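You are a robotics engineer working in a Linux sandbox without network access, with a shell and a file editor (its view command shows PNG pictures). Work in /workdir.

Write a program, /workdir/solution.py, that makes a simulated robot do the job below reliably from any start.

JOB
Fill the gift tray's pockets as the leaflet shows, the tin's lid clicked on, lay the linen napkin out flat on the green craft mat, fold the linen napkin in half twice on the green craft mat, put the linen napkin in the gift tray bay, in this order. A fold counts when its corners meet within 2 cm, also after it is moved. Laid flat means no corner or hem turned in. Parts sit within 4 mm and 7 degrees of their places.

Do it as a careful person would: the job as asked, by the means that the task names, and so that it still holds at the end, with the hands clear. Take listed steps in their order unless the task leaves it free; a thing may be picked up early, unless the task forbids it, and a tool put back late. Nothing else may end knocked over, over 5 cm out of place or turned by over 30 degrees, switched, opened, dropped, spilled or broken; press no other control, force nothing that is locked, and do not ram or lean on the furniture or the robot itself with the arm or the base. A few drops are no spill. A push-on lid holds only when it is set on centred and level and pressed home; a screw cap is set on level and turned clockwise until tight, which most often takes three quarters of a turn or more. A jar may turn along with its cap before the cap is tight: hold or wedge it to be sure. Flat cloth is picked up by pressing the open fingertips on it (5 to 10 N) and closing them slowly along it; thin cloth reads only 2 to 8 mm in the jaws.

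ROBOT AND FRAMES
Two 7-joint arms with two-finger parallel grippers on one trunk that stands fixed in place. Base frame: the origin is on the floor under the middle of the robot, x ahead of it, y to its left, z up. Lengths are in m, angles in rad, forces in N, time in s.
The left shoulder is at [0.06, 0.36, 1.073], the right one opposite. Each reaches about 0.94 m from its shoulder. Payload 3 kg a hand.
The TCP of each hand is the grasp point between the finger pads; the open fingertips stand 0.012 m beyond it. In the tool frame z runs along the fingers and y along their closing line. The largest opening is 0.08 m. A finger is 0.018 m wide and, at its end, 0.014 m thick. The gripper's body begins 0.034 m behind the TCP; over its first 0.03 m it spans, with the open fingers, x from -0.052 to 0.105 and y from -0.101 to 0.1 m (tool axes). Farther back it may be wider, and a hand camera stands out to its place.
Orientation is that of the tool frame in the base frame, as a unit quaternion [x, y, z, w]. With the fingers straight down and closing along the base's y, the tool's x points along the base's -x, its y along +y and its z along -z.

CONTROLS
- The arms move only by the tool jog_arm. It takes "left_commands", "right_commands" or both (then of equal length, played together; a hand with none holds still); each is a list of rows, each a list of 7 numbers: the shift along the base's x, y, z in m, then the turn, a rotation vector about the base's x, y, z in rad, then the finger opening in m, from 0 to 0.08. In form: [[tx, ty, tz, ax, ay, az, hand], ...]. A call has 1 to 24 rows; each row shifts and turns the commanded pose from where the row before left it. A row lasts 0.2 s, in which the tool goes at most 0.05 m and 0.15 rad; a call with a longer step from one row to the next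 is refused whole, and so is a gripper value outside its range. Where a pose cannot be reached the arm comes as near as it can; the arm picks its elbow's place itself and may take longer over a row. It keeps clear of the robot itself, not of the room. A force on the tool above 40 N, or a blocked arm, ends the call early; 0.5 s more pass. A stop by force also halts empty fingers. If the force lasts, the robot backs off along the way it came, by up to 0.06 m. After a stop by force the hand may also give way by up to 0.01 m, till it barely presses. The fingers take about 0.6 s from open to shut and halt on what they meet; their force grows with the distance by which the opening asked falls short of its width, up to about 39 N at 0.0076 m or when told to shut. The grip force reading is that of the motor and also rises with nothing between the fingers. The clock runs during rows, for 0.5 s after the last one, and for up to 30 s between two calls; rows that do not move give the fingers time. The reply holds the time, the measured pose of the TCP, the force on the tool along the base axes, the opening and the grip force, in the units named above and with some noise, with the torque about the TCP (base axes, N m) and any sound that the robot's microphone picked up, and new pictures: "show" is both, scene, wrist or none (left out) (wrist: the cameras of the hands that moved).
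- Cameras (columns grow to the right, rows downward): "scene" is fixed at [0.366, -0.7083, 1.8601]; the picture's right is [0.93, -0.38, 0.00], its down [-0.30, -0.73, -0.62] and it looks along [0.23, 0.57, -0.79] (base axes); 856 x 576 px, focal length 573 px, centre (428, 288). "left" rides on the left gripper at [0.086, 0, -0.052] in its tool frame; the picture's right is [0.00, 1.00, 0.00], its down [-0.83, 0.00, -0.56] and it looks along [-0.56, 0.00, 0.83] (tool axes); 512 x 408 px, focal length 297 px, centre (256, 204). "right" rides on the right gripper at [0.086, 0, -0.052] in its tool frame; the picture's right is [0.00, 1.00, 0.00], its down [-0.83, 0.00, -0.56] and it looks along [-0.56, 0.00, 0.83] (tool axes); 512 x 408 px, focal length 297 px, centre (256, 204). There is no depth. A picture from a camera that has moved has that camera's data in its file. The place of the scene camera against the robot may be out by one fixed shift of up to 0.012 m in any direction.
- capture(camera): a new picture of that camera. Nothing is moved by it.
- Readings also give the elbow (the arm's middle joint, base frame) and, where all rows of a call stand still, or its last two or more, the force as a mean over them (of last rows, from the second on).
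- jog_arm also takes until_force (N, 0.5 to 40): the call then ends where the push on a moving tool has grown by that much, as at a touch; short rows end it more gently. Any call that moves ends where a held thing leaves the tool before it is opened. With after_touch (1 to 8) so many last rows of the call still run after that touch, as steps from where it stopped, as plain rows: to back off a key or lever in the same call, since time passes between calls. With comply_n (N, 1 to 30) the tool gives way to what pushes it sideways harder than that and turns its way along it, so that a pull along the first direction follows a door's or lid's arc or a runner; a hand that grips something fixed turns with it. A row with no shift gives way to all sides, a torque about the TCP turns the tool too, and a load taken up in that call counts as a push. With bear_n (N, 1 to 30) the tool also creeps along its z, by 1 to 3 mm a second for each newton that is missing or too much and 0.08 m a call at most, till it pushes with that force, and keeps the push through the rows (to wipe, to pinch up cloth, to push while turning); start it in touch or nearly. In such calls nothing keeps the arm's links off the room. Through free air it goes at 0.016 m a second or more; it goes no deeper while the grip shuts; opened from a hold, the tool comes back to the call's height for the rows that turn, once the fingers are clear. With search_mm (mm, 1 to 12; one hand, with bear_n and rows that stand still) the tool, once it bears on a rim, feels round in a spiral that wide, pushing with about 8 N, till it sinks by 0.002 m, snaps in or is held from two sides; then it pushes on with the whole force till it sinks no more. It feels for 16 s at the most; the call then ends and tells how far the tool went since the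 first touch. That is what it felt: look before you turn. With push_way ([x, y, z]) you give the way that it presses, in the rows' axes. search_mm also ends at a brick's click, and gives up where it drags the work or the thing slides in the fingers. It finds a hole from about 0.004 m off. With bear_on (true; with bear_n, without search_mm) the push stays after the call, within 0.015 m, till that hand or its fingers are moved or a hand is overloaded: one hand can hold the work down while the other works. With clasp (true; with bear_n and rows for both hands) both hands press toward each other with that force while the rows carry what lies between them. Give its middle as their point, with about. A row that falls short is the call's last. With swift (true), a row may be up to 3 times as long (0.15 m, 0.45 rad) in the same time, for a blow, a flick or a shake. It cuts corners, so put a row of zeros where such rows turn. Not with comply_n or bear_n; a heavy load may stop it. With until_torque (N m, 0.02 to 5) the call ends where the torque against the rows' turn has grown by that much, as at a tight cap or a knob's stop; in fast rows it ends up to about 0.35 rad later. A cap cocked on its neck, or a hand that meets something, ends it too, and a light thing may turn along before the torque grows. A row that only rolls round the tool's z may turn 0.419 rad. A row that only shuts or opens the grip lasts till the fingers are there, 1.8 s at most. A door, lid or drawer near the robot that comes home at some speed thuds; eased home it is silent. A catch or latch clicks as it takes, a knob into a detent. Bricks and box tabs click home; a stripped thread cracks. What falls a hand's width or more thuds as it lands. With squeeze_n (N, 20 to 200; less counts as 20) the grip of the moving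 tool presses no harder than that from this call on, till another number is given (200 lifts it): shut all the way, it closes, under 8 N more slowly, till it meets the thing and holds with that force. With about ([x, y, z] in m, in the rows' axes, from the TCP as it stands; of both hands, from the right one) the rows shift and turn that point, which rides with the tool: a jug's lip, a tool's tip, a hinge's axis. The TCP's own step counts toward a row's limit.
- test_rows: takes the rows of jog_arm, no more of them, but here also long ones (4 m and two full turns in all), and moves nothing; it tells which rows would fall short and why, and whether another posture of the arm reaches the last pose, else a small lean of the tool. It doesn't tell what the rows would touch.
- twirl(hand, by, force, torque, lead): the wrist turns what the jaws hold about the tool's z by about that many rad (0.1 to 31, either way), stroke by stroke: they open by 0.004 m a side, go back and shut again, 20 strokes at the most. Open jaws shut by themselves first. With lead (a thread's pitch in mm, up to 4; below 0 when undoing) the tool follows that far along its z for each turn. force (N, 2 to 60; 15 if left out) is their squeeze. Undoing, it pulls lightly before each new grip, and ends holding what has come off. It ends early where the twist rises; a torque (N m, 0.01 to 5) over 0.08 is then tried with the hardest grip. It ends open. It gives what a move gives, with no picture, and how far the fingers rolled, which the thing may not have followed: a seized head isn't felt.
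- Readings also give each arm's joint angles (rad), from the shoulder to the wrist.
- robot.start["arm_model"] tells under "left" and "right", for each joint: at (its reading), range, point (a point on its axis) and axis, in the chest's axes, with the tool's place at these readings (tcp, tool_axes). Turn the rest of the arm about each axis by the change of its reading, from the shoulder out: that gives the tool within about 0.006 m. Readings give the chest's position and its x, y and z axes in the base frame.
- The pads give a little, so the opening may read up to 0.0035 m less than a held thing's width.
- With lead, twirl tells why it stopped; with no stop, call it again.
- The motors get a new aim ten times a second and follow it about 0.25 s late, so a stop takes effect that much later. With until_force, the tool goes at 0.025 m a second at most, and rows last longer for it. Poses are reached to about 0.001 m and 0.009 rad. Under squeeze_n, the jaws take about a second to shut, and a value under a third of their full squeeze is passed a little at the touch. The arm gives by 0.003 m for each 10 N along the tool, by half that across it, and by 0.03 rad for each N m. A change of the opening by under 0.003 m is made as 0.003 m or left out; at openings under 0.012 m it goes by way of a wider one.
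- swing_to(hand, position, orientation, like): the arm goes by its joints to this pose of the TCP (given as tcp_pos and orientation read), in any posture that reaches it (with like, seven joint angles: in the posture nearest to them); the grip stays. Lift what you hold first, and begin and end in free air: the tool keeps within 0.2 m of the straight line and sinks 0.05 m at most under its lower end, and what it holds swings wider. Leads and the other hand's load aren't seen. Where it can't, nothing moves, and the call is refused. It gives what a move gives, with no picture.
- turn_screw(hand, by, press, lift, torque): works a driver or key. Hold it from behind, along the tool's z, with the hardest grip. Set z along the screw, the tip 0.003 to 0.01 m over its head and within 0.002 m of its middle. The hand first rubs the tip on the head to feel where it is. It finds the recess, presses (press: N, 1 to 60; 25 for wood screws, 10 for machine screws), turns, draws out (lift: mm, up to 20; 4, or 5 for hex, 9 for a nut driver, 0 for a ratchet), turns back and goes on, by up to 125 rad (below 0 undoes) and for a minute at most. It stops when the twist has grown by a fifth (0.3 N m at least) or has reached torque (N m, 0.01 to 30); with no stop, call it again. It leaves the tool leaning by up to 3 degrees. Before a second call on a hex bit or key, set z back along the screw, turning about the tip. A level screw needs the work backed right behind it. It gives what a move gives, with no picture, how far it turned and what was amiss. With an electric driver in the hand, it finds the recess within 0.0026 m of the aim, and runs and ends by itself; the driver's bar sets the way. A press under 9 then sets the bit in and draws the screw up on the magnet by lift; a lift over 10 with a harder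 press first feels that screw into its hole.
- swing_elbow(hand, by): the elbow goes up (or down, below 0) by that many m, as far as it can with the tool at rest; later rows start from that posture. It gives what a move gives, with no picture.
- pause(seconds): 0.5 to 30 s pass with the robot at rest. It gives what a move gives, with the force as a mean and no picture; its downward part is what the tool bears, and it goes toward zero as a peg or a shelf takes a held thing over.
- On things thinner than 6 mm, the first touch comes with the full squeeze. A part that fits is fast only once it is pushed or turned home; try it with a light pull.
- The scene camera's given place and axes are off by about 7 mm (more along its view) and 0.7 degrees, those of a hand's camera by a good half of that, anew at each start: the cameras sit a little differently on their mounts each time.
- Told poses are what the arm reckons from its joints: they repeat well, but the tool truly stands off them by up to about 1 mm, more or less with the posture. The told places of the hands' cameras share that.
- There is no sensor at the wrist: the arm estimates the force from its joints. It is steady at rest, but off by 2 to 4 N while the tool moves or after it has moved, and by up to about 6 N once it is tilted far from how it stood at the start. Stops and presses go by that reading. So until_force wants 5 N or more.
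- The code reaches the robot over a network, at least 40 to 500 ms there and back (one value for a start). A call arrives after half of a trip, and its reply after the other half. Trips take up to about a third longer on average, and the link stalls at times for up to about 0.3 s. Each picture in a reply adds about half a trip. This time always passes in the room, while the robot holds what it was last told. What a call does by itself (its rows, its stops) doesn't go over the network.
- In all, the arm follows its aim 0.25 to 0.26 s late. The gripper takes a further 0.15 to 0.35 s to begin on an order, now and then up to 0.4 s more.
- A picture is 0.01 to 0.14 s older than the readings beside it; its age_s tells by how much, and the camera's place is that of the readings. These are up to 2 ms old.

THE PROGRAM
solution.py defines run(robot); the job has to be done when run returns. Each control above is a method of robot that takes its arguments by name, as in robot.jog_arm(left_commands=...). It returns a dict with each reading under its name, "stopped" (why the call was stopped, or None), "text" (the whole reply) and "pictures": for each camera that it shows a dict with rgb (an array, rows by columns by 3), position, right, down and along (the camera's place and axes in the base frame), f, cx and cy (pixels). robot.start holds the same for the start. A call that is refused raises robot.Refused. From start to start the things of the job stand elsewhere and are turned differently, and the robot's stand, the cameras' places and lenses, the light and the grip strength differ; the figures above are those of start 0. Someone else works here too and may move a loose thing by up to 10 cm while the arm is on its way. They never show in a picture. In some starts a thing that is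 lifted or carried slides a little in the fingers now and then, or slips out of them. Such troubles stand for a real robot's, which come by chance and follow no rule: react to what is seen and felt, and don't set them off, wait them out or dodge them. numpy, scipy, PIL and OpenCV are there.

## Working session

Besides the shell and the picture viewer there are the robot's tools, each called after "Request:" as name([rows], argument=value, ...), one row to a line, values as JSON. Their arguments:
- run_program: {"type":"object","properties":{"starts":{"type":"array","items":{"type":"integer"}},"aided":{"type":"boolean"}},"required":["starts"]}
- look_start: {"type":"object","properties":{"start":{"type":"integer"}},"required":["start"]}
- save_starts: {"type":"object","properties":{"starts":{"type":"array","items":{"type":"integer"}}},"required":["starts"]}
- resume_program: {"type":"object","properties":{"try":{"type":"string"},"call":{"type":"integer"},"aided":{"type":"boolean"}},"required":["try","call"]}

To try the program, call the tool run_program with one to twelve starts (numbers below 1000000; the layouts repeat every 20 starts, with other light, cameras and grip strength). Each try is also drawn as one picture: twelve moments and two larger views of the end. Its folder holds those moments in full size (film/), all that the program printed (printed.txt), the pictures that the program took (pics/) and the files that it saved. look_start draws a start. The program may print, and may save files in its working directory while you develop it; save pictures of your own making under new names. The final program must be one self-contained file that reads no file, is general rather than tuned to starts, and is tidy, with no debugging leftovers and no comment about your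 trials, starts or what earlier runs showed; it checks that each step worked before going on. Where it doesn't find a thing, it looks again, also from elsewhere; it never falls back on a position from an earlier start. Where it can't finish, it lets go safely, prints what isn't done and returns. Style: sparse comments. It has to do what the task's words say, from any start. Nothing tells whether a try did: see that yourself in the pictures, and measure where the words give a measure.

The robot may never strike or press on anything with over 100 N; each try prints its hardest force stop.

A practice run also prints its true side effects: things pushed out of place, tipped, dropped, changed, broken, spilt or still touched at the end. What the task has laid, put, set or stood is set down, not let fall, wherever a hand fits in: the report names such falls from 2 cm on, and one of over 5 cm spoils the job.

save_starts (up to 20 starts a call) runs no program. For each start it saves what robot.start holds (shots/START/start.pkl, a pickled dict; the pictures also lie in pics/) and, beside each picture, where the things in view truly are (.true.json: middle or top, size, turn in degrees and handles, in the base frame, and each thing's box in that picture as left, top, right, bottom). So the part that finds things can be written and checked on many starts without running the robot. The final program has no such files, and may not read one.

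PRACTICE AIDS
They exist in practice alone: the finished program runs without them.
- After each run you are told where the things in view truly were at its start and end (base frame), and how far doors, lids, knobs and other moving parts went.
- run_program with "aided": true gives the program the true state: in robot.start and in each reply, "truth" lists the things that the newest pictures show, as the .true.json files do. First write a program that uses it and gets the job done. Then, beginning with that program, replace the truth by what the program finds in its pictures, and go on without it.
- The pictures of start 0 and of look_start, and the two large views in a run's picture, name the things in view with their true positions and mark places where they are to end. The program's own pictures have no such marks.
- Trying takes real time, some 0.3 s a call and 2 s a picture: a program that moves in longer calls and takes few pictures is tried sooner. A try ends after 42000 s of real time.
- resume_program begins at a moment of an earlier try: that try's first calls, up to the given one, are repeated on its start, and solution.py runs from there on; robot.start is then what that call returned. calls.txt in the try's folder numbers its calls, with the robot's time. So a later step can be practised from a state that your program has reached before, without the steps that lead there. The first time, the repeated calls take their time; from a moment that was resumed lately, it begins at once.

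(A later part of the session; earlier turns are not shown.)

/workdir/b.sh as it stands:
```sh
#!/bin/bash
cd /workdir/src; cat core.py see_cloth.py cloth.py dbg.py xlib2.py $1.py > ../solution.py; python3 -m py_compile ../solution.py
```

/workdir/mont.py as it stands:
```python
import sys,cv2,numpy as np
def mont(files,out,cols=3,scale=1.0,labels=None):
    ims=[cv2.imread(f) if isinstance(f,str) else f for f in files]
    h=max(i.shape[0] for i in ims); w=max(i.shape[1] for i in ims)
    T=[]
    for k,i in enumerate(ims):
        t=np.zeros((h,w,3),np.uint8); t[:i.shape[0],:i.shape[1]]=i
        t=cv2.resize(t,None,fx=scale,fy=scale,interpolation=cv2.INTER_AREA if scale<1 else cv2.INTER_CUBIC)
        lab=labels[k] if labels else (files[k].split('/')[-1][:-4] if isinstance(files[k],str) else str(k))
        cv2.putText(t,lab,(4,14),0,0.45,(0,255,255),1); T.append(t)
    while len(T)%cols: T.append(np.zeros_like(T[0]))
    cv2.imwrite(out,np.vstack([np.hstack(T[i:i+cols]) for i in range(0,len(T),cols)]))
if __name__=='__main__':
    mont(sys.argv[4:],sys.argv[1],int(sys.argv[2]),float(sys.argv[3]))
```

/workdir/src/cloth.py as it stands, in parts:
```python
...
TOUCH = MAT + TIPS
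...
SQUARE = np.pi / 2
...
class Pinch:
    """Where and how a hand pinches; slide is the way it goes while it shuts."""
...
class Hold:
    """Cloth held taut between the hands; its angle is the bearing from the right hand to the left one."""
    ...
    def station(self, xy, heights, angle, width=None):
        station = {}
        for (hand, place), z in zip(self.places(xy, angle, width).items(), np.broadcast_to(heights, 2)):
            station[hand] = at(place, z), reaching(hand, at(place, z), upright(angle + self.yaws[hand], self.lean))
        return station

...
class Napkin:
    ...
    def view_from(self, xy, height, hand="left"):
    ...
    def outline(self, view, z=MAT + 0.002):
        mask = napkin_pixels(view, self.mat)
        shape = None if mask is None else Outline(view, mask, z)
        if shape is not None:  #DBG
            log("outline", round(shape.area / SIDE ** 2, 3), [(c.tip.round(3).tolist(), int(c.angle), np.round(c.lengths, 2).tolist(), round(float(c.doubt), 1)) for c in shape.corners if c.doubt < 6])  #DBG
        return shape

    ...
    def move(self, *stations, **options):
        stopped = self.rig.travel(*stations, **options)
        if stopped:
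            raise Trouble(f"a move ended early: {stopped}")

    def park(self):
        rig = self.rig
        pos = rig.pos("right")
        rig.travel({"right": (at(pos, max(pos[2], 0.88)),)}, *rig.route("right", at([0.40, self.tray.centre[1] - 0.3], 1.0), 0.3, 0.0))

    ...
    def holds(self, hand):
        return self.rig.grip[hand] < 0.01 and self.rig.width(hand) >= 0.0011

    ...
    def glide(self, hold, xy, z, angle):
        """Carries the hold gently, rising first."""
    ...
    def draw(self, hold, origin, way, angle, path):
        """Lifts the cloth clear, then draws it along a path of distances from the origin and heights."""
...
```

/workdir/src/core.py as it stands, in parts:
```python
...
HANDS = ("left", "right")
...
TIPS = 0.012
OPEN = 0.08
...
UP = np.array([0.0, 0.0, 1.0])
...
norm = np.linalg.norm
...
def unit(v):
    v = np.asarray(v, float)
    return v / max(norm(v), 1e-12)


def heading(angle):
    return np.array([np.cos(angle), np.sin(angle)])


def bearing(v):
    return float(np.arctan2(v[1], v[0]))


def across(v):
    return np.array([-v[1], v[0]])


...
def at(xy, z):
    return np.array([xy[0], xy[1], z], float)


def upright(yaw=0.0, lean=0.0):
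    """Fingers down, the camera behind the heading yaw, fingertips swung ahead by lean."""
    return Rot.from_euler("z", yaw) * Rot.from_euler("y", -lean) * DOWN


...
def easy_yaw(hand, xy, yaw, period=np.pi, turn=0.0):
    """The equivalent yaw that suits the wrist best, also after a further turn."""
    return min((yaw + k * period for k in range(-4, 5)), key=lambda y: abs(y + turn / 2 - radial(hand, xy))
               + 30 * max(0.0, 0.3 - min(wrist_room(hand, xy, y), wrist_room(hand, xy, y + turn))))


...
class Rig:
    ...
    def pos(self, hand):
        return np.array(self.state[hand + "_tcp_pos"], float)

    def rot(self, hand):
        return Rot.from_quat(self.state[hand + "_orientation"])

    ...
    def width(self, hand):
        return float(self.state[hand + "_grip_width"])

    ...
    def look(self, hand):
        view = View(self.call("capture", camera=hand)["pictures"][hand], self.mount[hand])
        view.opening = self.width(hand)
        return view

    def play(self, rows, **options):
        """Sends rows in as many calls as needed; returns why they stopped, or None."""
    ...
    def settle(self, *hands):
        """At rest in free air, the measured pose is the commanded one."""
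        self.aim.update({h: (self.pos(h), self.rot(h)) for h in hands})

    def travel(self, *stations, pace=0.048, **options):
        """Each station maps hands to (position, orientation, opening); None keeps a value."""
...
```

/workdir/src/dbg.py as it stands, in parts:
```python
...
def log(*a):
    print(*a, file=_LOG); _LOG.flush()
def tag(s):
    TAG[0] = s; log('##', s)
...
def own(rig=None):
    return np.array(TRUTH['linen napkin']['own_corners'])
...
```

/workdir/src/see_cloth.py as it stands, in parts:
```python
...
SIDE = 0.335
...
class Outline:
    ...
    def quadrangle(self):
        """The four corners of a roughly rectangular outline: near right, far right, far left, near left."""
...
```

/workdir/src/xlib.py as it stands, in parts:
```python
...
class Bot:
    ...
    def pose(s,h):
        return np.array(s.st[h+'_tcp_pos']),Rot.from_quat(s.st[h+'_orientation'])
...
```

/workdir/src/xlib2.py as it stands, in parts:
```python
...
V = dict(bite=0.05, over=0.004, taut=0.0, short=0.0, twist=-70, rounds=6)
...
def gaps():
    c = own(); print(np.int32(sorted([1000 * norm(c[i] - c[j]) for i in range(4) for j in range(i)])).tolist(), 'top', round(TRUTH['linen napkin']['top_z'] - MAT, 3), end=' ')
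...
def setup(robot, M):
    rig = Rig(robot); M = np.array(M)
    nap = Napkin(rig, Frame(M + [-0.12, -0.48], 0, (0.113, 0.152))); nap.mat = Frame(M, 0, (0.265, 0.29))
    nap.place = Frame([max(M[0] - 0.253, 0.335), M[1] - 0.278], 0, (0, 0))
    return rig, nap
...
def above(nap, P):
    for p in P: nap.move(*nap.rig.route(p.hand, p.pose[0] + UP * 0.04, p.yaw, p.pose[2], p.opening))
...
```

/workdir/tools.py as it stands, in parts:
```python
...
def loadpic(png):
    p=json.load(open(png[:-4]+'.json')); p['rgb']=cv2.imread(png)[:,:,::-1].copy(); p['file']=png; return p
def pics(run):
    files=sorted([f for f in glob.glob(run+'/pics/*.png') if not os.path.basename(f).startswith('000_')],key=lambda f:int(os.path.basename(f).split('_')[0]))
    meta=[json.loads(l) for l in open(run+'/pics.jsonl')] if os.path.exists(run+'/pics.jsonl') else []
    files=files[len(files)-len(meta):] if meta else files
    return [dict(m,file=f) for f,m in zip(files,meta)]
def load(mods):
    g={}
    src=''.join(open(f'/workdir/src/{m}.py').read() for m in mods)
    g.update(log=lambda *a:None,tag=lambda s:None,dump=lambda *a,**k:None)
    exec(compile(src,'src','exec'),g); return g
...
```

View /workdir/v/a.png

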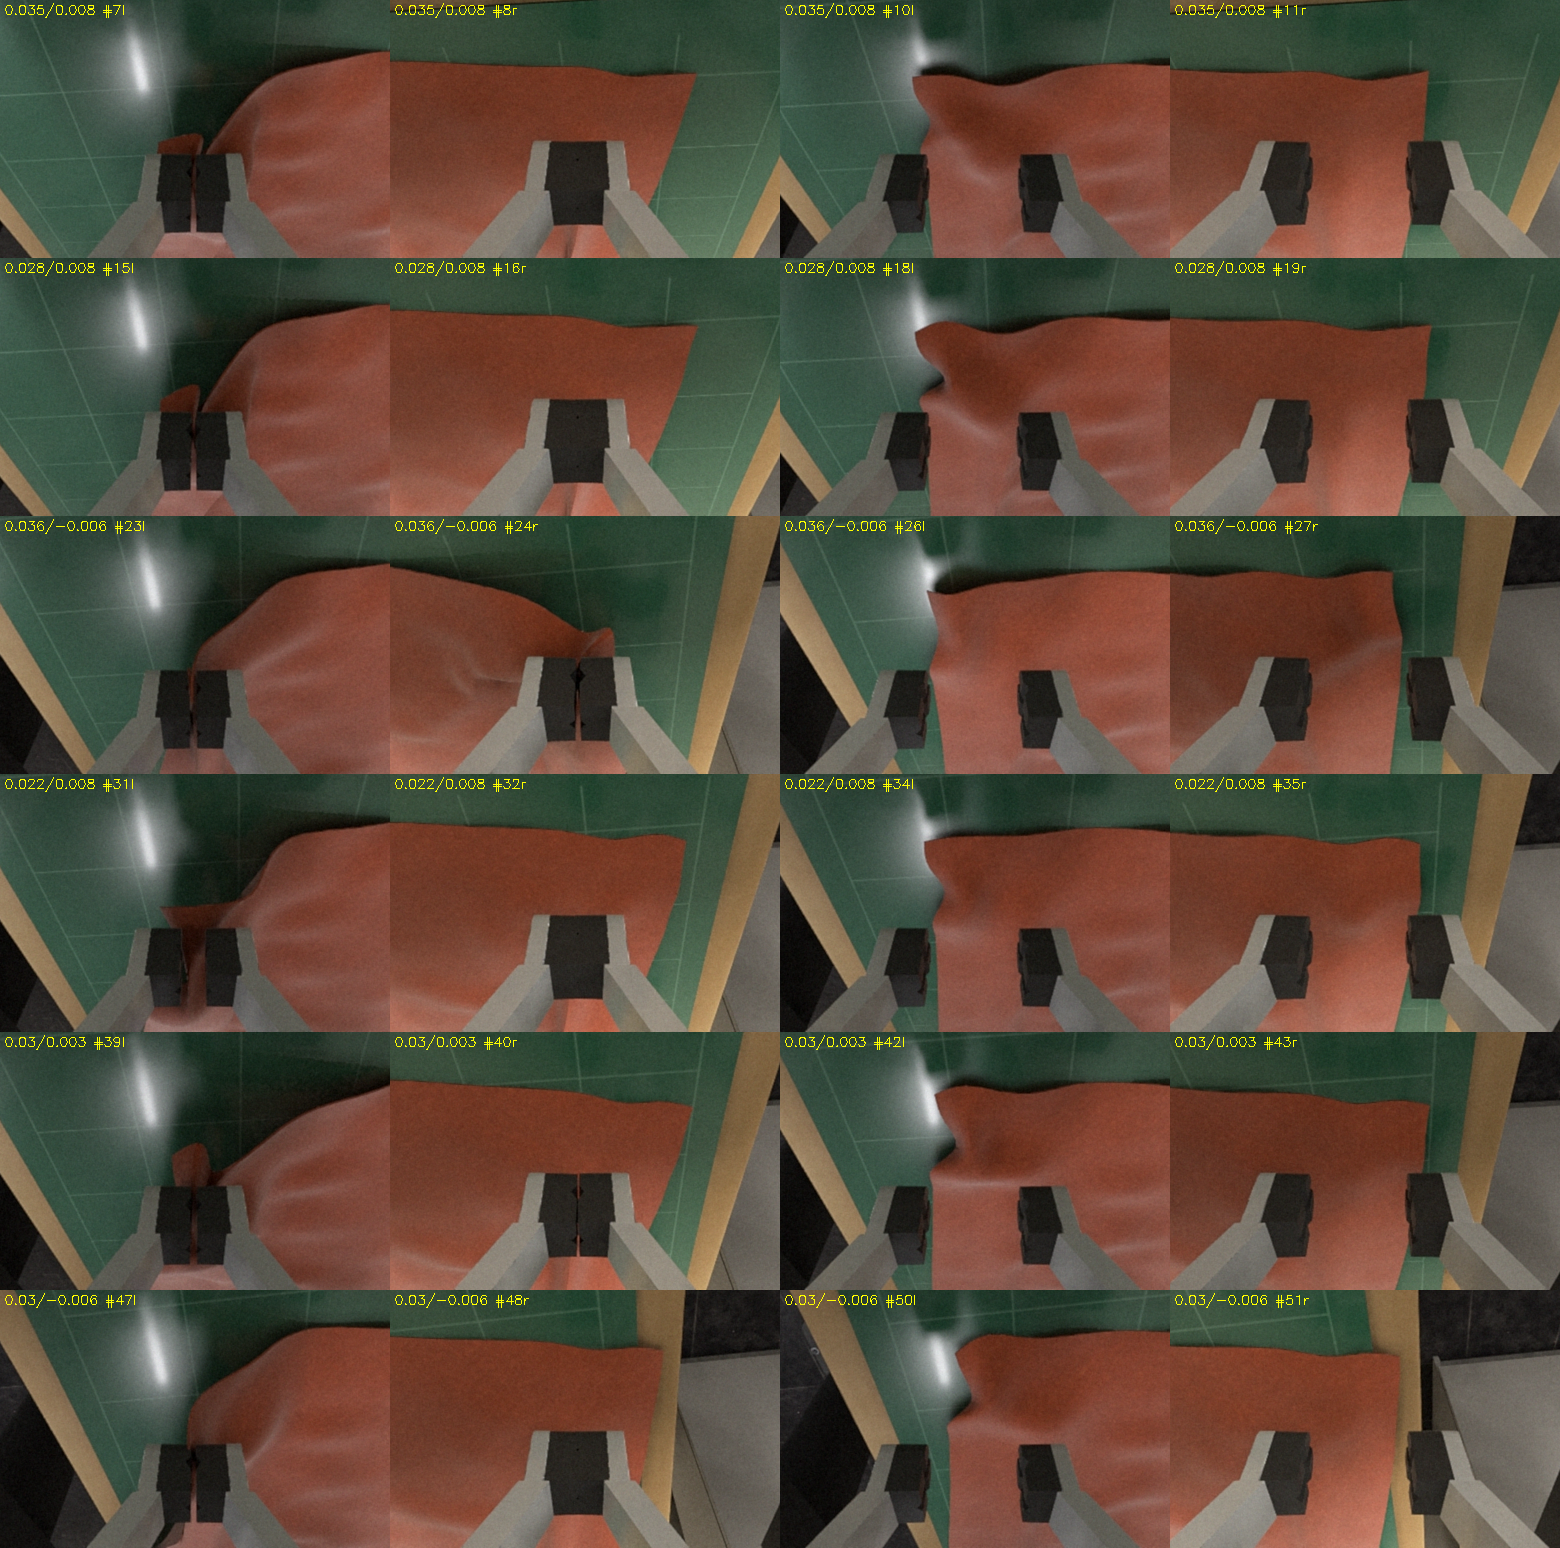

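```bash
cd /workdir; grep -n "lower\|^hem" runs/012_start9/log.txt; cat >> src/xlib2.py <<'EOF'
def nip(nap, P, step=0.006):
    rig = nap.rig; bite = P[0].opening
    rig.travel({p.hand: (p.pose[0] + UP * 0.014, p.pose[1], p.opening) for p in P} | {'pace': 0.03}); rig.settle(*[p.hand for p in P])
    R = {}; openings = [*np.arange(bite - step, 0.012, -step), 0.0, 0.0, 0.0]
    for p in P:
        d = p.pose[0] - rig.pos(p.hand); w = (p.pose[1] * rig.rot(p.hand).inv()).as_rotvec()
        R[p.hand] = [[*(d * t), *(w * t), bite] for t in (0.4, 0.3, 0.2, 0.1)] + [[*(p.slide / len(openings)), 0, 0, 0, 0.02 * (-1) ** i, o] for i, o in enumerate(openings)]
        rig.grip[p.hand] = 0.0
    rig.play(R)
    rig.travel({p.hand: (rig.pos(p.hand) + UP * 0.02,) for p in P} | {'pace': 0.012})
def turn(nap, xy, yaw, path):
    rig = nap.rig; yaw = easy_yaw('left', xy, yaw, turn=path[-1][1]); p = Pinch('left', xy, yaw, OPEN); above(nap, [p]); a = p.pose[0]
    S = []; last = (np.asarray(xy), 0.0)
    for q, t in path:
        n = int(max(norm(q - last[0]) / 0.02, abs(t - last[1]) / 0.12)) + 1
        S.append({'left': (at(q, a[2]), upright(yaw + t)), 'rows': n}); last = (q, t)
    rig.travel({'left': (a + UP * 0.008,), 'pace': 0.02}, {'left': (a,), 'pace': 0.004}, *S, {'left': (at(last[0], a[2] + 0.05),), 'pace': 0.025})
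def corners_pinch(nap, r, l, into, bite, lap, inset=(0.008, 0.008)):
    rig = nap.rig; line = unit(l - r); width = norm(l - r) - sum(inset); lean = float(np.arcsin(max(0.262 - width, 0) / 0.38))
    make = lambda h, b, k: Pinch(h, (l if h == 'left' else r) + into * (lap + b / 2) + (s := -1 if h == 'left' else 1) * line * (inset[h == 'left'] + 0.002 * k), easy_yaw(h, r, bearing(s * line), 2 * np.pi), b, into * 0.45 * b, lean=lean)
    taken = {}; todo = list(HANDS)
    for k in range(3):
        b = bite + 0.006 * k; P = [make(h, b, k) for h in todo]
        if k == 0:
            for p in P[::-1]: above(nap, [p])
        nip(nap, P); taken.update({h: lap + b for h in todo}); print('w', [rig.width(h) for h in todo], end=' ')
        todo = [h for h in todo if not nap.holds(h)]
        if not todo: break
        rig.travel({h: (None, None, b + 0.006) for h in todo} | {'rows': 1})
    hold = Hold(rig, width + V['taut'], lean=lean); return hold, taken
def zfold(nap, hold, hem, angle, taken, floor, pairs):
    rig = nap.rig; way = -across(heading(angle)); t = np.mean(list(taken.values())); hang = SIDE - t; half = hang - SIDE / 2
    path = [(-0.05, hang + 0.04), (0.02, hang - 0.04), (0.15, half + 0.03), (0.23, half - 0.02), (0.18, half + 0.005), (SIDE / 4 + t / 2 + 0.02, half * 0.85)]
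    path = [(hem + way * d, TOUCH + z, angle) for d, z in path]
    nap.glide(hold, *path[0]); [rig.look(h) for h in HANDS]; c = own(); low = np.argsort(c[:, 2])[:2]; low = low[np.argsort(-c[low, 1])]
    print('hang', np.round(rig.pos('left')[2] - TIPS - c[low, 2], 3), 'nominal', {h: round(SIDE - v, 3) for h, v in taken.items()}, end=' ')
    nap.move(*(hold.station(*p) for p in path[1:]), pace=0.035); [rig.look(h) for h in HANDS]; c = own()[low, :2]
    if pairs: angle = bearing(c[0] - c[1]); mid = c.mean(0)
    else:
        shape = [nap.outline(rig.look(h)) for h in HANDS]; side = np.sign((c.mean(0) - hem) @ heading(angle)); mid = c.mean(0) - side * heading(angle) * 0.084
    way = -across(heading(angle)); print('hem', np.round(mid - hem, 3), end=' ')
    def st(d, z): return {h: (p[0] + at(way * (taken[h] - t), 0), p[1]) for h, p in hold.station(mid + way * (t + d), TOUCH + floor + z, angle).items()}
    nap.move(st(0.035, 0.065), st(0.02, 0.04), st(0.007, 0.015), pace=0.015); [rig.look(h) for h in HANDS]
    rig.travel({h: (p[0], p[1], 0.035) for h, p in st(-0.005, 0.015).items()} | {'rows': 3}); [rig.look(h) for h in HANDS]
    rig.travel(st(-0.02, 0.05) | {'pace': 0.015}, st(-0.02, 0.12))
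EOF
cat > src/x16.py <<'EOF'
@guarded
def run(robot):
    rig, nap = setup(robot, (0.585, 0.35)); X, Y = heading(0), heading(SQUARE); W = nap.place.world; rig.look('left')
    c = own()[:, :2]; tag('F1'); V['taut'] = 0.002
    hold, taken = corners_pinch(nap, c[2], c[3], -across(unit(c[3] - c[2])), 0.044, 0.006)
    zfold(nap, hold, W([0.06, 0.19]), SQUARE, taken, 0.001, True)
    nap.park(); tag('o1'); shape = nap.outline(nap.view_from(W([0.14, 0.19]), 0.36)); print('F1', end=' '); gaps(); print('call', rig.ncall + 45)
    q = shape.quadrangle(); mid = q.mean(0); b = bearing(q[2] + q[3] - q[0] - q[1]); tag('turn')
    turn(nap, mid, b - SQUARE, [(W([0.2, 0.19]), 0.0), (W([0.2, 0.17]), -b), (W([0.22, 0.11]), -b)])
    shape = nap.outline(nap.view_from(W([0.22, 0.11]), 0.36)); gaps(); print('call', rig.ncall + 45)
    q = shape.quadrangle(); tag('F2')
    hold, taken = corners_pinch(nap, q[0], q[3], unit(q[1] + q[2] - q[0] - q[3]), 0.044, 0.006, (0.012, 0.012))
    zfold(nap, hold, W([0.06, 0.11]), SQUARE, taken, 0.002, False)
    nap.park(); tag('o2'); shape = nap.outline(nap.view_from(W([0.14, 0.11]), 0.26)); print('F2', end=' '); gaps(); print('call', rig.ncall + 45)
EOF
./b.sh x16
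```

```text
77:lower left [0.5806 0.4506] [0.5742 0.4596]
80:lower right [0.439 0.147] [0.4302 0.1595]
81:hem [0.5022 0.3096] 1.1234926264583684
105:lower left [0.4146 0.2935] None
108:lower right [0.4434 0.1305] None
109:hem [0.429 0.212] 1.7453292519943295
```

Request:
resume_program(try="012_start9", call=45, aided=true)

```text
start 9: the program ran to its end; ended at 181 s after 50 calls; force stops 0; side effects: none; picture: runs/021_start9/film.png
truly, at the start (base frame, m): votive cup middle [0.63, -0.471, 0.757], turned 68.0 degrees; candle tin middle [0.646, -0.353, 0.76], turned 168.0 degrees; sealed scent vial middle [0.698, -0.198, 0.771], turned -1.0 degrees; matchbox middle [0.352, -0.392, 0.758], turned 131.0 degrees; votive candle middle [0.627, -0.232, 0.765], turned -11.0 degrees; tin lid middle [0.474, -0.409, 0.746], turned 142.0 degrees; linen napkin middle [0.676, -0.064, 0.762], its own corners [[0.632, -0.162, 0.745], [0.74, -0.106, 0.741], [0.739, -0.085, 0.75], [0.579, 0.001, 0.756]], 22% lying open; green craft mat top [0.585, 0.35, 0.742], turned -90.0 degrees; gift tray bay top [0.465, -0.093, 0.745], turned -90.0 degrees; wooden gift tray middle [0.465, -0.13, 0.754], turned -90.0 degrees; gift set leaflet middle [0.826, -0.31, 0.883], turned -90.0 degrees
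truly, at the end (base frame, m): votive cup middle [0.63, -0.471, 0.757], turned 68.0 degrees; candle tin middle [0.646, -0.353, 0.76], turned 168.0 degrees; sealed scent vial middle [0.698, -0.198, 0.771], turned -1.0 degrees; matchbox middle [0.352, -0.392, 0.758], turned 131.0 degrees; votive candle middle [0.627, -0.232, 0.765], turned -11.0 degrees; tin lid middle [0.474, -0.409, 0.746], turned 142.0 degrees; linen napkin middle [0.475, 0.179, 0.75], its own corners [[0.377, 0.26, 0.743], [0.419, 0.259, 0.754], [0.43, 0.19, 0.744], [0.41, 0.263, 0.751]], 28% lying open; green craft mat top [0.585, 0.35, 0.742], turned -90.0 degrees; gift tray bay top [0.465, -0.093, 0.745], turned -90.0 degrees; blue flower glass middle [0.565, -0.625, 0.77], turned -90.0 degrees; wooden gift tray middle [0.465, -0.13, 0.754], turned -90.0 degrees; blue flower glass middle [0.655, -0.625, 0.77], turned -90.0 degrees; blue flower glass middle [0.625, -0.705, 0.77], turned -90.0 degrees
w [0.0018, 0.0016] hang [0.287 0.28 ] nominal {'left': 0.285, 'right': 0.285} hem [-0.003  0.003] F1 [53, 54, 329, 336, 336, 337] top 0.02 call 67
[54, 54, 328, 334, 335, 335] top 0.02 call 72
w [0.002, 0.0023] hang [0.29 0.29] nominal {'left': 0.285, 'right': 0.285} hem [ 0.    -0.005] F2 [10, 34, 43, 70, 76, 87] top 0.034 call 95
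```

```bash
cd /workdir; python3 tools.py '021*' all 6 0.62; grep "pic\|SHORT" runs/021_start9/log.txt | grep -v "pic right"
```

```text
1 pic left [[0.726, 0.399, 0.743], [0.7, 0.088, 0.743], [0.376, 0.085, 0.743], [0.398, 0.418, 0.748]] 0.95 0.758
8 pic left [[0.352, 0.433, 0.78], [0.346, 0.102, 0.787], [0.338, 0.095, 1.051], [0.337, 0.43, 1.052]] 0.09 1.082
11 pic left [[0.389, 0.429, 0.743], [0.396, 0.1, 0.747], [0.518, 0.095, 0.826], [0.516, 0.431, 0.826]] 0.54 0.856
14 pic left [[0.388, 0.429, 0.743], [0.397, 0.1, 0.747], [0.443, 0.098, 0.745], [0.44, 0.433, 0.743]] 0.51 0.773
17 pic left [[0.388, 0.429, 0.743], [0.397, 0.1, 0.747], [0.445, 0.098, 0.744], [0.441, 0.433, 0.744]] 0.51 0.768
22 pic left [[0.388, 0.429, 0.743], [0.396, 0.1, 0.747], [0.45, 0.097, 0.744], [0.441, 0.433, 0.744]] 0.51 0.762
27 pic left [[0.721, 0.278, 0.743], [0.393, 0.272, 0.747], [0.391, 0.218, 0.744], [0.725, 0.224, 0.744]] 0.52 0.762
34 pic left [[0.354, 0.267, 0.777], [0.338, 0.269, 1.049], [0.318, 0.199, 1.062], [0.342, 0.216, 0.777]] 0.07 1.082
37 pic left [[0.379, 0.259, 0.743], [0.516, 0.269, 0.824], [0.504, 0.199, 0.829], [0.411, 0.262, 0.753]] 0.28 0.858
39 pic left [[0.379, 0.259, 0.743], [0.516, 0.269, 0.824], [0.503, 0.199, 0.83], [0.411, 0.262, 0.753]] 0.28 0.858
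42 pic left [[0.377, 0.26, 0.743], [0.436, 0.262, 0.755], [0.434, 0.19, 0.745], [0.41, 0.262, 0.751]] 0.28 0.779
45 pic left [[0.377, 0.26, 0.743], [0.419, 0.259, 0.754], [0.43, 0.19, 0.744], [0.41, 0.263, 0.751]] 0.28 0.776
50 pic left [[0.377, 0.26, 0.743], [0.419, 0.259, 0.754], [0.43, 0.19, 0.744], [0.41, 0.263, 0.751]] 0.28 0.776
```

View /workdir/v/a.png

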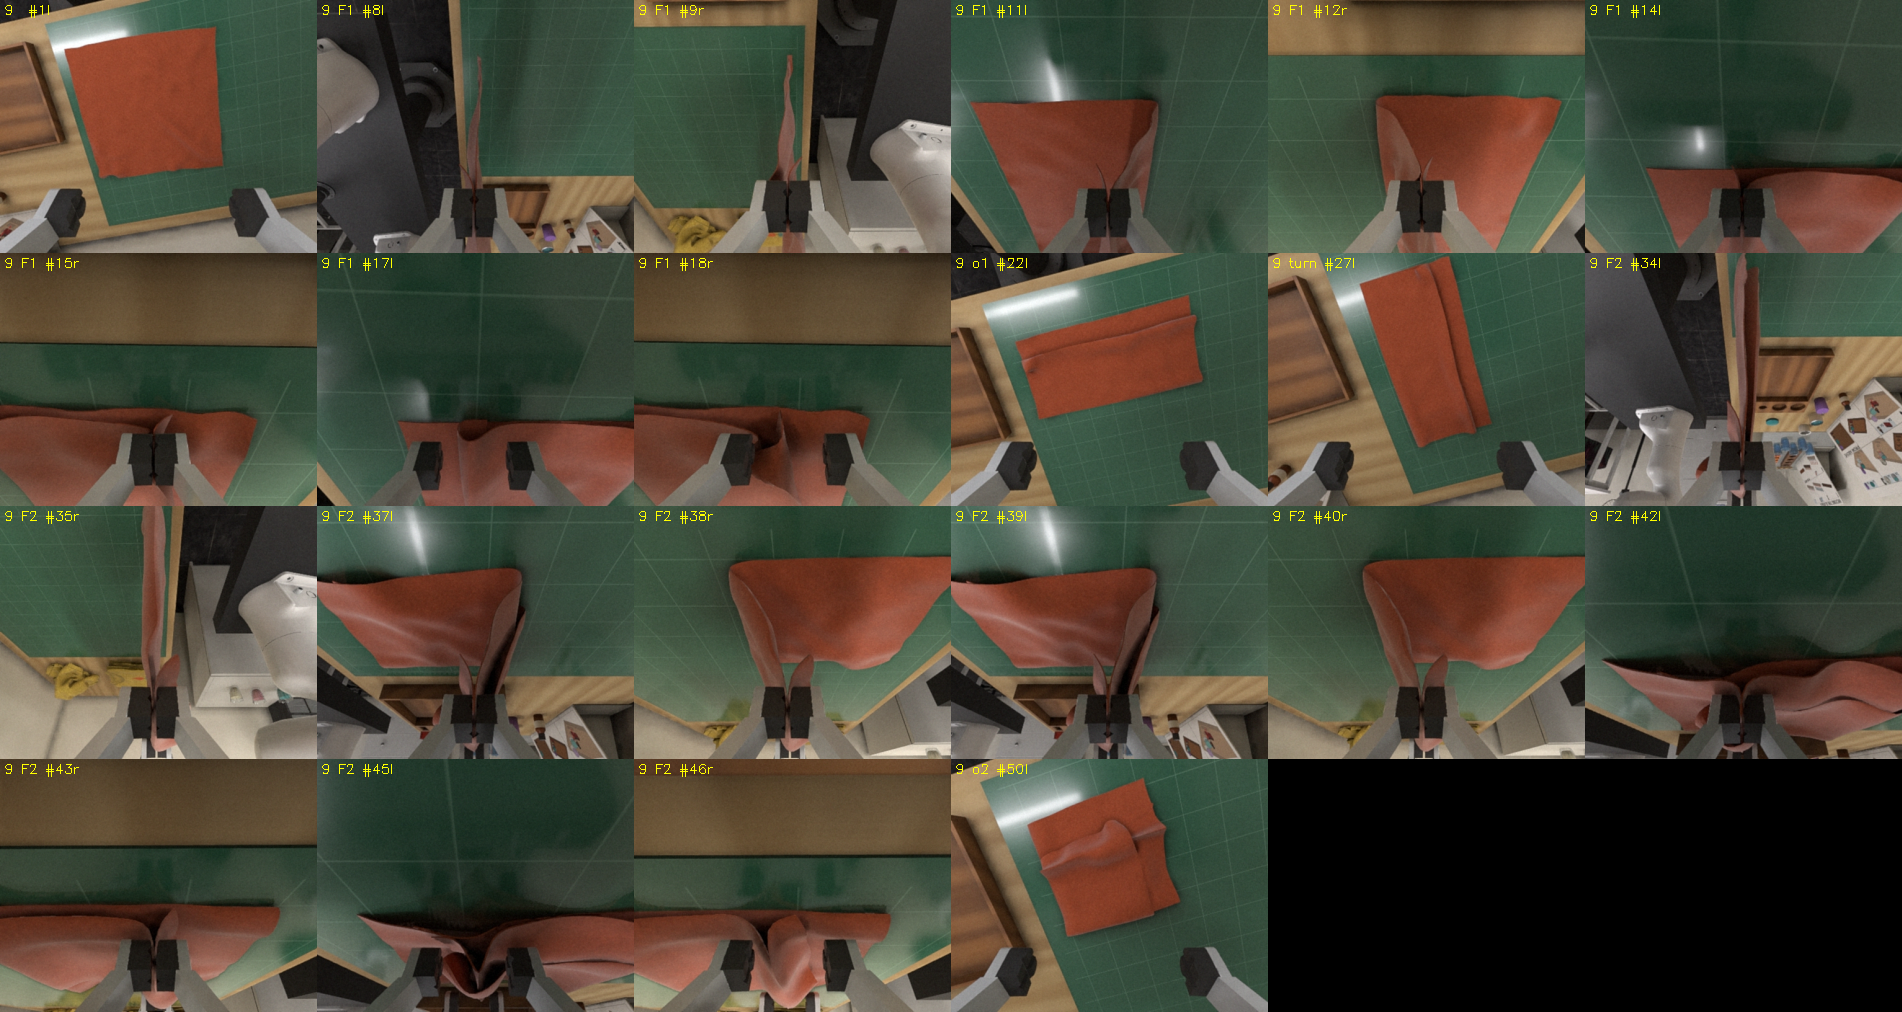

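```bash
cd /workdir; cat >> src/xlib2.py <<'EOF'
def yfold(nap, hold, hem, angle, taken, low_z, pairs):
    rig = nap.rig; way = across(heading(angle)); t = np.mean(list(taken.values())); hang = SIDE - t; half = hang - SIDE / 2
    path = [(-0.05, hang + 0.04), (0.02, hang - 0.04), (0.15, half + 0.03), (0.21, half - 0.01), (0.18, half + 0.005), (SIDE / 4 + t / 2 + 0.02, half * 0.85)]
    path = [(hem + way * d, TOUCH + z, angle) for d, z in path]
    nap.glide(hold, *path[0]); rig.look('left'); c = own(); low = np.argsort(c[:, 2])[:2]; low = low[np.argsort(-c[low, 1])]
    print('hang', np.round(rig.pos('left')[2] - TIPS - c[low, 2], 3), 'nominal', {h: round(SIDE - v, 3) for h, v in taken.items()}, end=' ')
    nap.move(*(hold.station(*p) for p in path[1:]), pace=0.035); [rig.look(h) for h in HANDS]; c = own()[low, :2]
    if pairs: angle = bearing(c[0] - c[1]); mid = c.mean(0)
    else:
        side = np.sign((c.mean(0) - hem) @ heading(angle)); mid = c.mean(0) - side * heading(angle) * 0.084
    way = across(heading(angle)); print('hem', np.round(mid - hem, 3), end=' ')
    def st(d, z, g=None): return {h: (p[0] + at(way * (taken[h] - t), 0), p[1], g) for h, p in hold.station(mid + way * (t + d), TOUCH + z + 0.007 * np.sin(hold.lean) - TIPS * (1 - np.cos(hold.lean)), angle).items()}
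    nap.move(st(0.03, 0.055), st(0.012, 0.025), st(0.002, low_z + 0.003), pace=0.015); [rig.look(h) for h in HANDS]
    rig.travel(*[st(0.002 - g / 2, low_z + 0.003 - 0.05 * g, g) for g in (0.015, 0.03, 0.045, 0.06)]); [rig.look(h) for h in HANDS]
    rig.travel(st(-0.055, low_z), pace=0.01); [rig.look(h) for h in HANDS]
    rig.travel(st(-0.095, low_z) | {'pace': 0.012}, st(-0.1, 0.03) | {'pace': 0.015}, st(-0.08, 0.12))
EOF
cat > src/x16.py <<'EOF'
@guarded
def run(robot):
    rig, nap = setup(robot, (0.585, 0.35)); X, Y = heading(0), heading(SQUARE); W = nap.place.world; rig.look('left')
    c = own()[:, :2]; tag('F1'); V['taut'] = 0.002
    hold, taken = corners_pinch(nap, c[2], c[3], -across(unit(c[3] - c[2])), 0.044, 0.006)
    yfold(nap, hold, W([0.25, 0.19]), SQUARE, taken, 0.0045, True)
    nap.park(); tag('o1'); shape = nap.outline(nap.view_from(W([0.17, 0.19]), 0.36)); print('F1', end=' '); gaps(); print('call', rig.ncall + 45)
    c = own(); g = sorted(norm(c[i] - c[j]) for i in range(4) for j in range(i))
    if g[1] > 0.025: return
    q = shape.quadrangle(); mid = q.mean(0); b = bearing(q[2] + q[3] - q[0] - q[1]); tag('turn')
    turn(nap, mid, b - SQUARE, [(W([0.2, 0.19]), 0.0), (W([0.2, 0.17]), -b), (W([0.22, 0.11]), -b)])
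    shape = nap.outline(nap.view_from(W([0.22, 0.11]), 0.36)); gaps(); print('call', rig.ncall + 45)
    q = shape.quadrangle(); tag('F2')
    hold, taken = corners_pinch(nap, q[0], q[3], unit(q[1] + q[2] - q[0] - q[3]), 0.044, 0.006, (0.012, 0.012))
    yfold(nap, hold, W([0.25, 0.11]), SQUARE, taken, 0.007, False)
    nap.park(); tag('o2'); shape = nap.outline(nap.view_from(W([0.17, 0.11]), 0.26)); print('F2', end=' '); gaps(); print('call', rig.ncall + 45)
EOF
./b.sh x16
```

```text
(no output)
```

Request:
resume_program(try="012_start9", call=45, aided=true)

```text
start 9: the program ran to its end; ended at 132 s after 24 calls; force stops 0; side effects: none; picture: runs/022_start9/film.png
truly, at the start (base frame, m): votive cup middle [0.63, -0.471, 0.757], turned 68.0 degrees; candle tin middle [0.646, -0.353, 0.76], turned 168.0 degrees; sealed scent vial middle [0.698, -0.198, 0.771], turned -1.0 degrees; matchbox middle [0.352, -0.392, 0.758], turned 131.0 degrees; votive candle middle [0.627, -0.232, 0.765], turned -11.0 degrees; tin lid middle [0.474, -0.409, 0.746], turned 142.0 degrees; linen napkin middle [0.676, -0.064, 0.762], its own corners [[0.632, -0.162, 0.745], [0.74, -0.106, 0.741], [0.739, -0.085, 0.75], [0.579, 0.001, 0.756]], 22% lying open; green craft mat top [0.585, 0.35, 0.742], turned -90.0 degrees; gift tray bay top [0.465, -0.093, 0.745], turned -90.0 degrees; wooden gift tray middle [0.465, -0.13, 0.754], turned -90.0 degrees; gift set leaflet middle [0.826, -0.31, 0.883], turned -90.0 degrees
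truly, at the end (base frame, m): votive cup middle [0.63, -0.471, 0.757], turned 68.0 degrees; candle tin middle [0.646, -0.353, 0.76], turned 168.0 degrees; sealed scent vial middle [0.698, -0.198, 0.771], turned -1.0 degrees; matchbox middle [0.352, -0.392, 0.758], turned 131.0 degrees; votive candle middle [0.627, -0.232, 0.765], turned -11.0 degrees; tin lid middle [0.474, -0.409, 0.746], turned 142.0 degrees; linen napkin middle [0.553, 0.259, 0.744], its own corners [[0.603, 0.439, 0.744], [0.666, 0.115, 0.744], [0.605, 0.116, 0.776], [0.532, 0.425, 0.75]], 51% lying open; green craft mat top [0.585, 0.35, 0.742], turned -90.0 degrees; gift tray bay top [0.465, -0.093, 0.745], turned -90.0 degrees; blue flower glass middle [0.565, -0.625, 0.77], turned -90.0 degrees; wooden gift tray middle [0.465, -0.13, 0.754], turned -90.0 degrees; blue flower glass middle [0.655, -0.625, 0.77], turned -90.0 degrees
w [0.002, 0.0016] hang [0.288 0.284] nominal {'left': 0.285, 'right': 0.285} hem [0.021 0.004] F1 [68, 72, 318, 324, 330, 337] top 0.034 call 69
```

```bash
cd /workdir; R=$(ls -d runs/* | tail -1); echo $R; python3 tools.py "${R#runs/}" all 6 0.62; grep "pic\|SHORT" $R/log.txt | grep -v "pic right"
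```

```text
runs/022_start9
1 pic left [[0.726, 0.399, 0.743], [0.7, 0.088, 0.743], [0.376, 0.085, 0.743], [0.398, 0.418, 0.748]] 0.95 0.758
8 pic left [[0.643, 0.431, 0.779], [0.63, 0.102, 0.783], [0.625, 0.095, 1.052], [0.627, 0.43, 1.052]] 0.1 1.081
10 pic left [[0.609, 0.431, 0.744], [0.603, 0.101, 0.744], [0.445, 0.096, 0.827], [0.445, 0.431, 0.829]] 0.55 0.856
13 pic left [[0.612, 0.432, 0.744], [0.602, 0.102, 0.744], [0.533, 0.101, 0.744], [0.541, 0.436, 0.744]] 0.49 0.766
16 pic left [[0.616, 0.432, 0.744], [0.612, 0.104, 0.743], [0.538, 0.101, 0.745], [0.544, 0.435, 0.745]] 0.51 0.76
19 pic left [[0.613, 0.435, 0.744], [0.628, 0.107, 0.744], [0.561, 0.099, 0.745], [0.541, 0.434, 0.749]] 0.51 0.759
24 pic left [[0.603, 0.439, 0.744], [0.666, 0.115, 0.744], [0.605, 0.116, 0.776], [0.532, 0.425, 0.75]] 0.51 0.776
```

View /workdir/v/a.png

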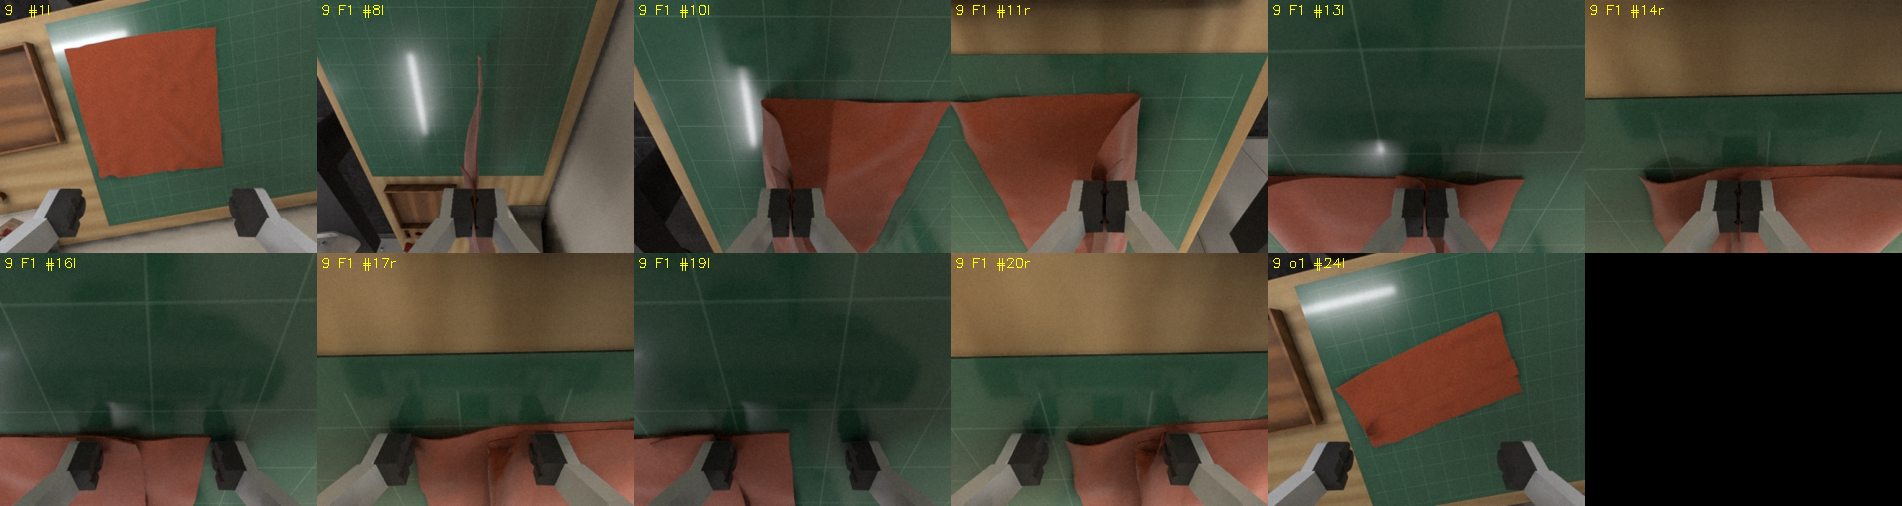

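```bash
cd /workdir; cat > an4.py <<'EOF'
from tools import *
g=load(['core','see_cloth'])
P={p['call']:p for p in pics('runs/020_start9')}
ims=[]
for c in (7,23,34,11,40,42):
    p=P[c]; v=g['View'](loadpic(p['file'])); tcp=np.array(p['state'][p['cam']+'_tcp_pos'])
    ch=g['Chart'](tcp[:2]+[0.03,-0.04 if p['cam']=='left' else 0.04],0.08,0.0004)
    L=np.log(cv2.GaussianBlur(v.rgb.astype(np.float32).sum(2),(0,0),1.5)+5)
    im=ch.draw(v,L,0.744); hp=im-cv2.GaussianBlur(im,(0,0),14)
    o=np.uint8(np.clip(128+hp*2200,0,255))
    for k in range(0,400,25): o[k,:8]=255; o[:8,k]=255
    ims.append(cv2.cvtColor(o,cv2.COLOR_GRAY2BGR))
mont(ims,'v/a.png',3,1.3)
EOF
python3 an4.py
```

```text
(no output)
```

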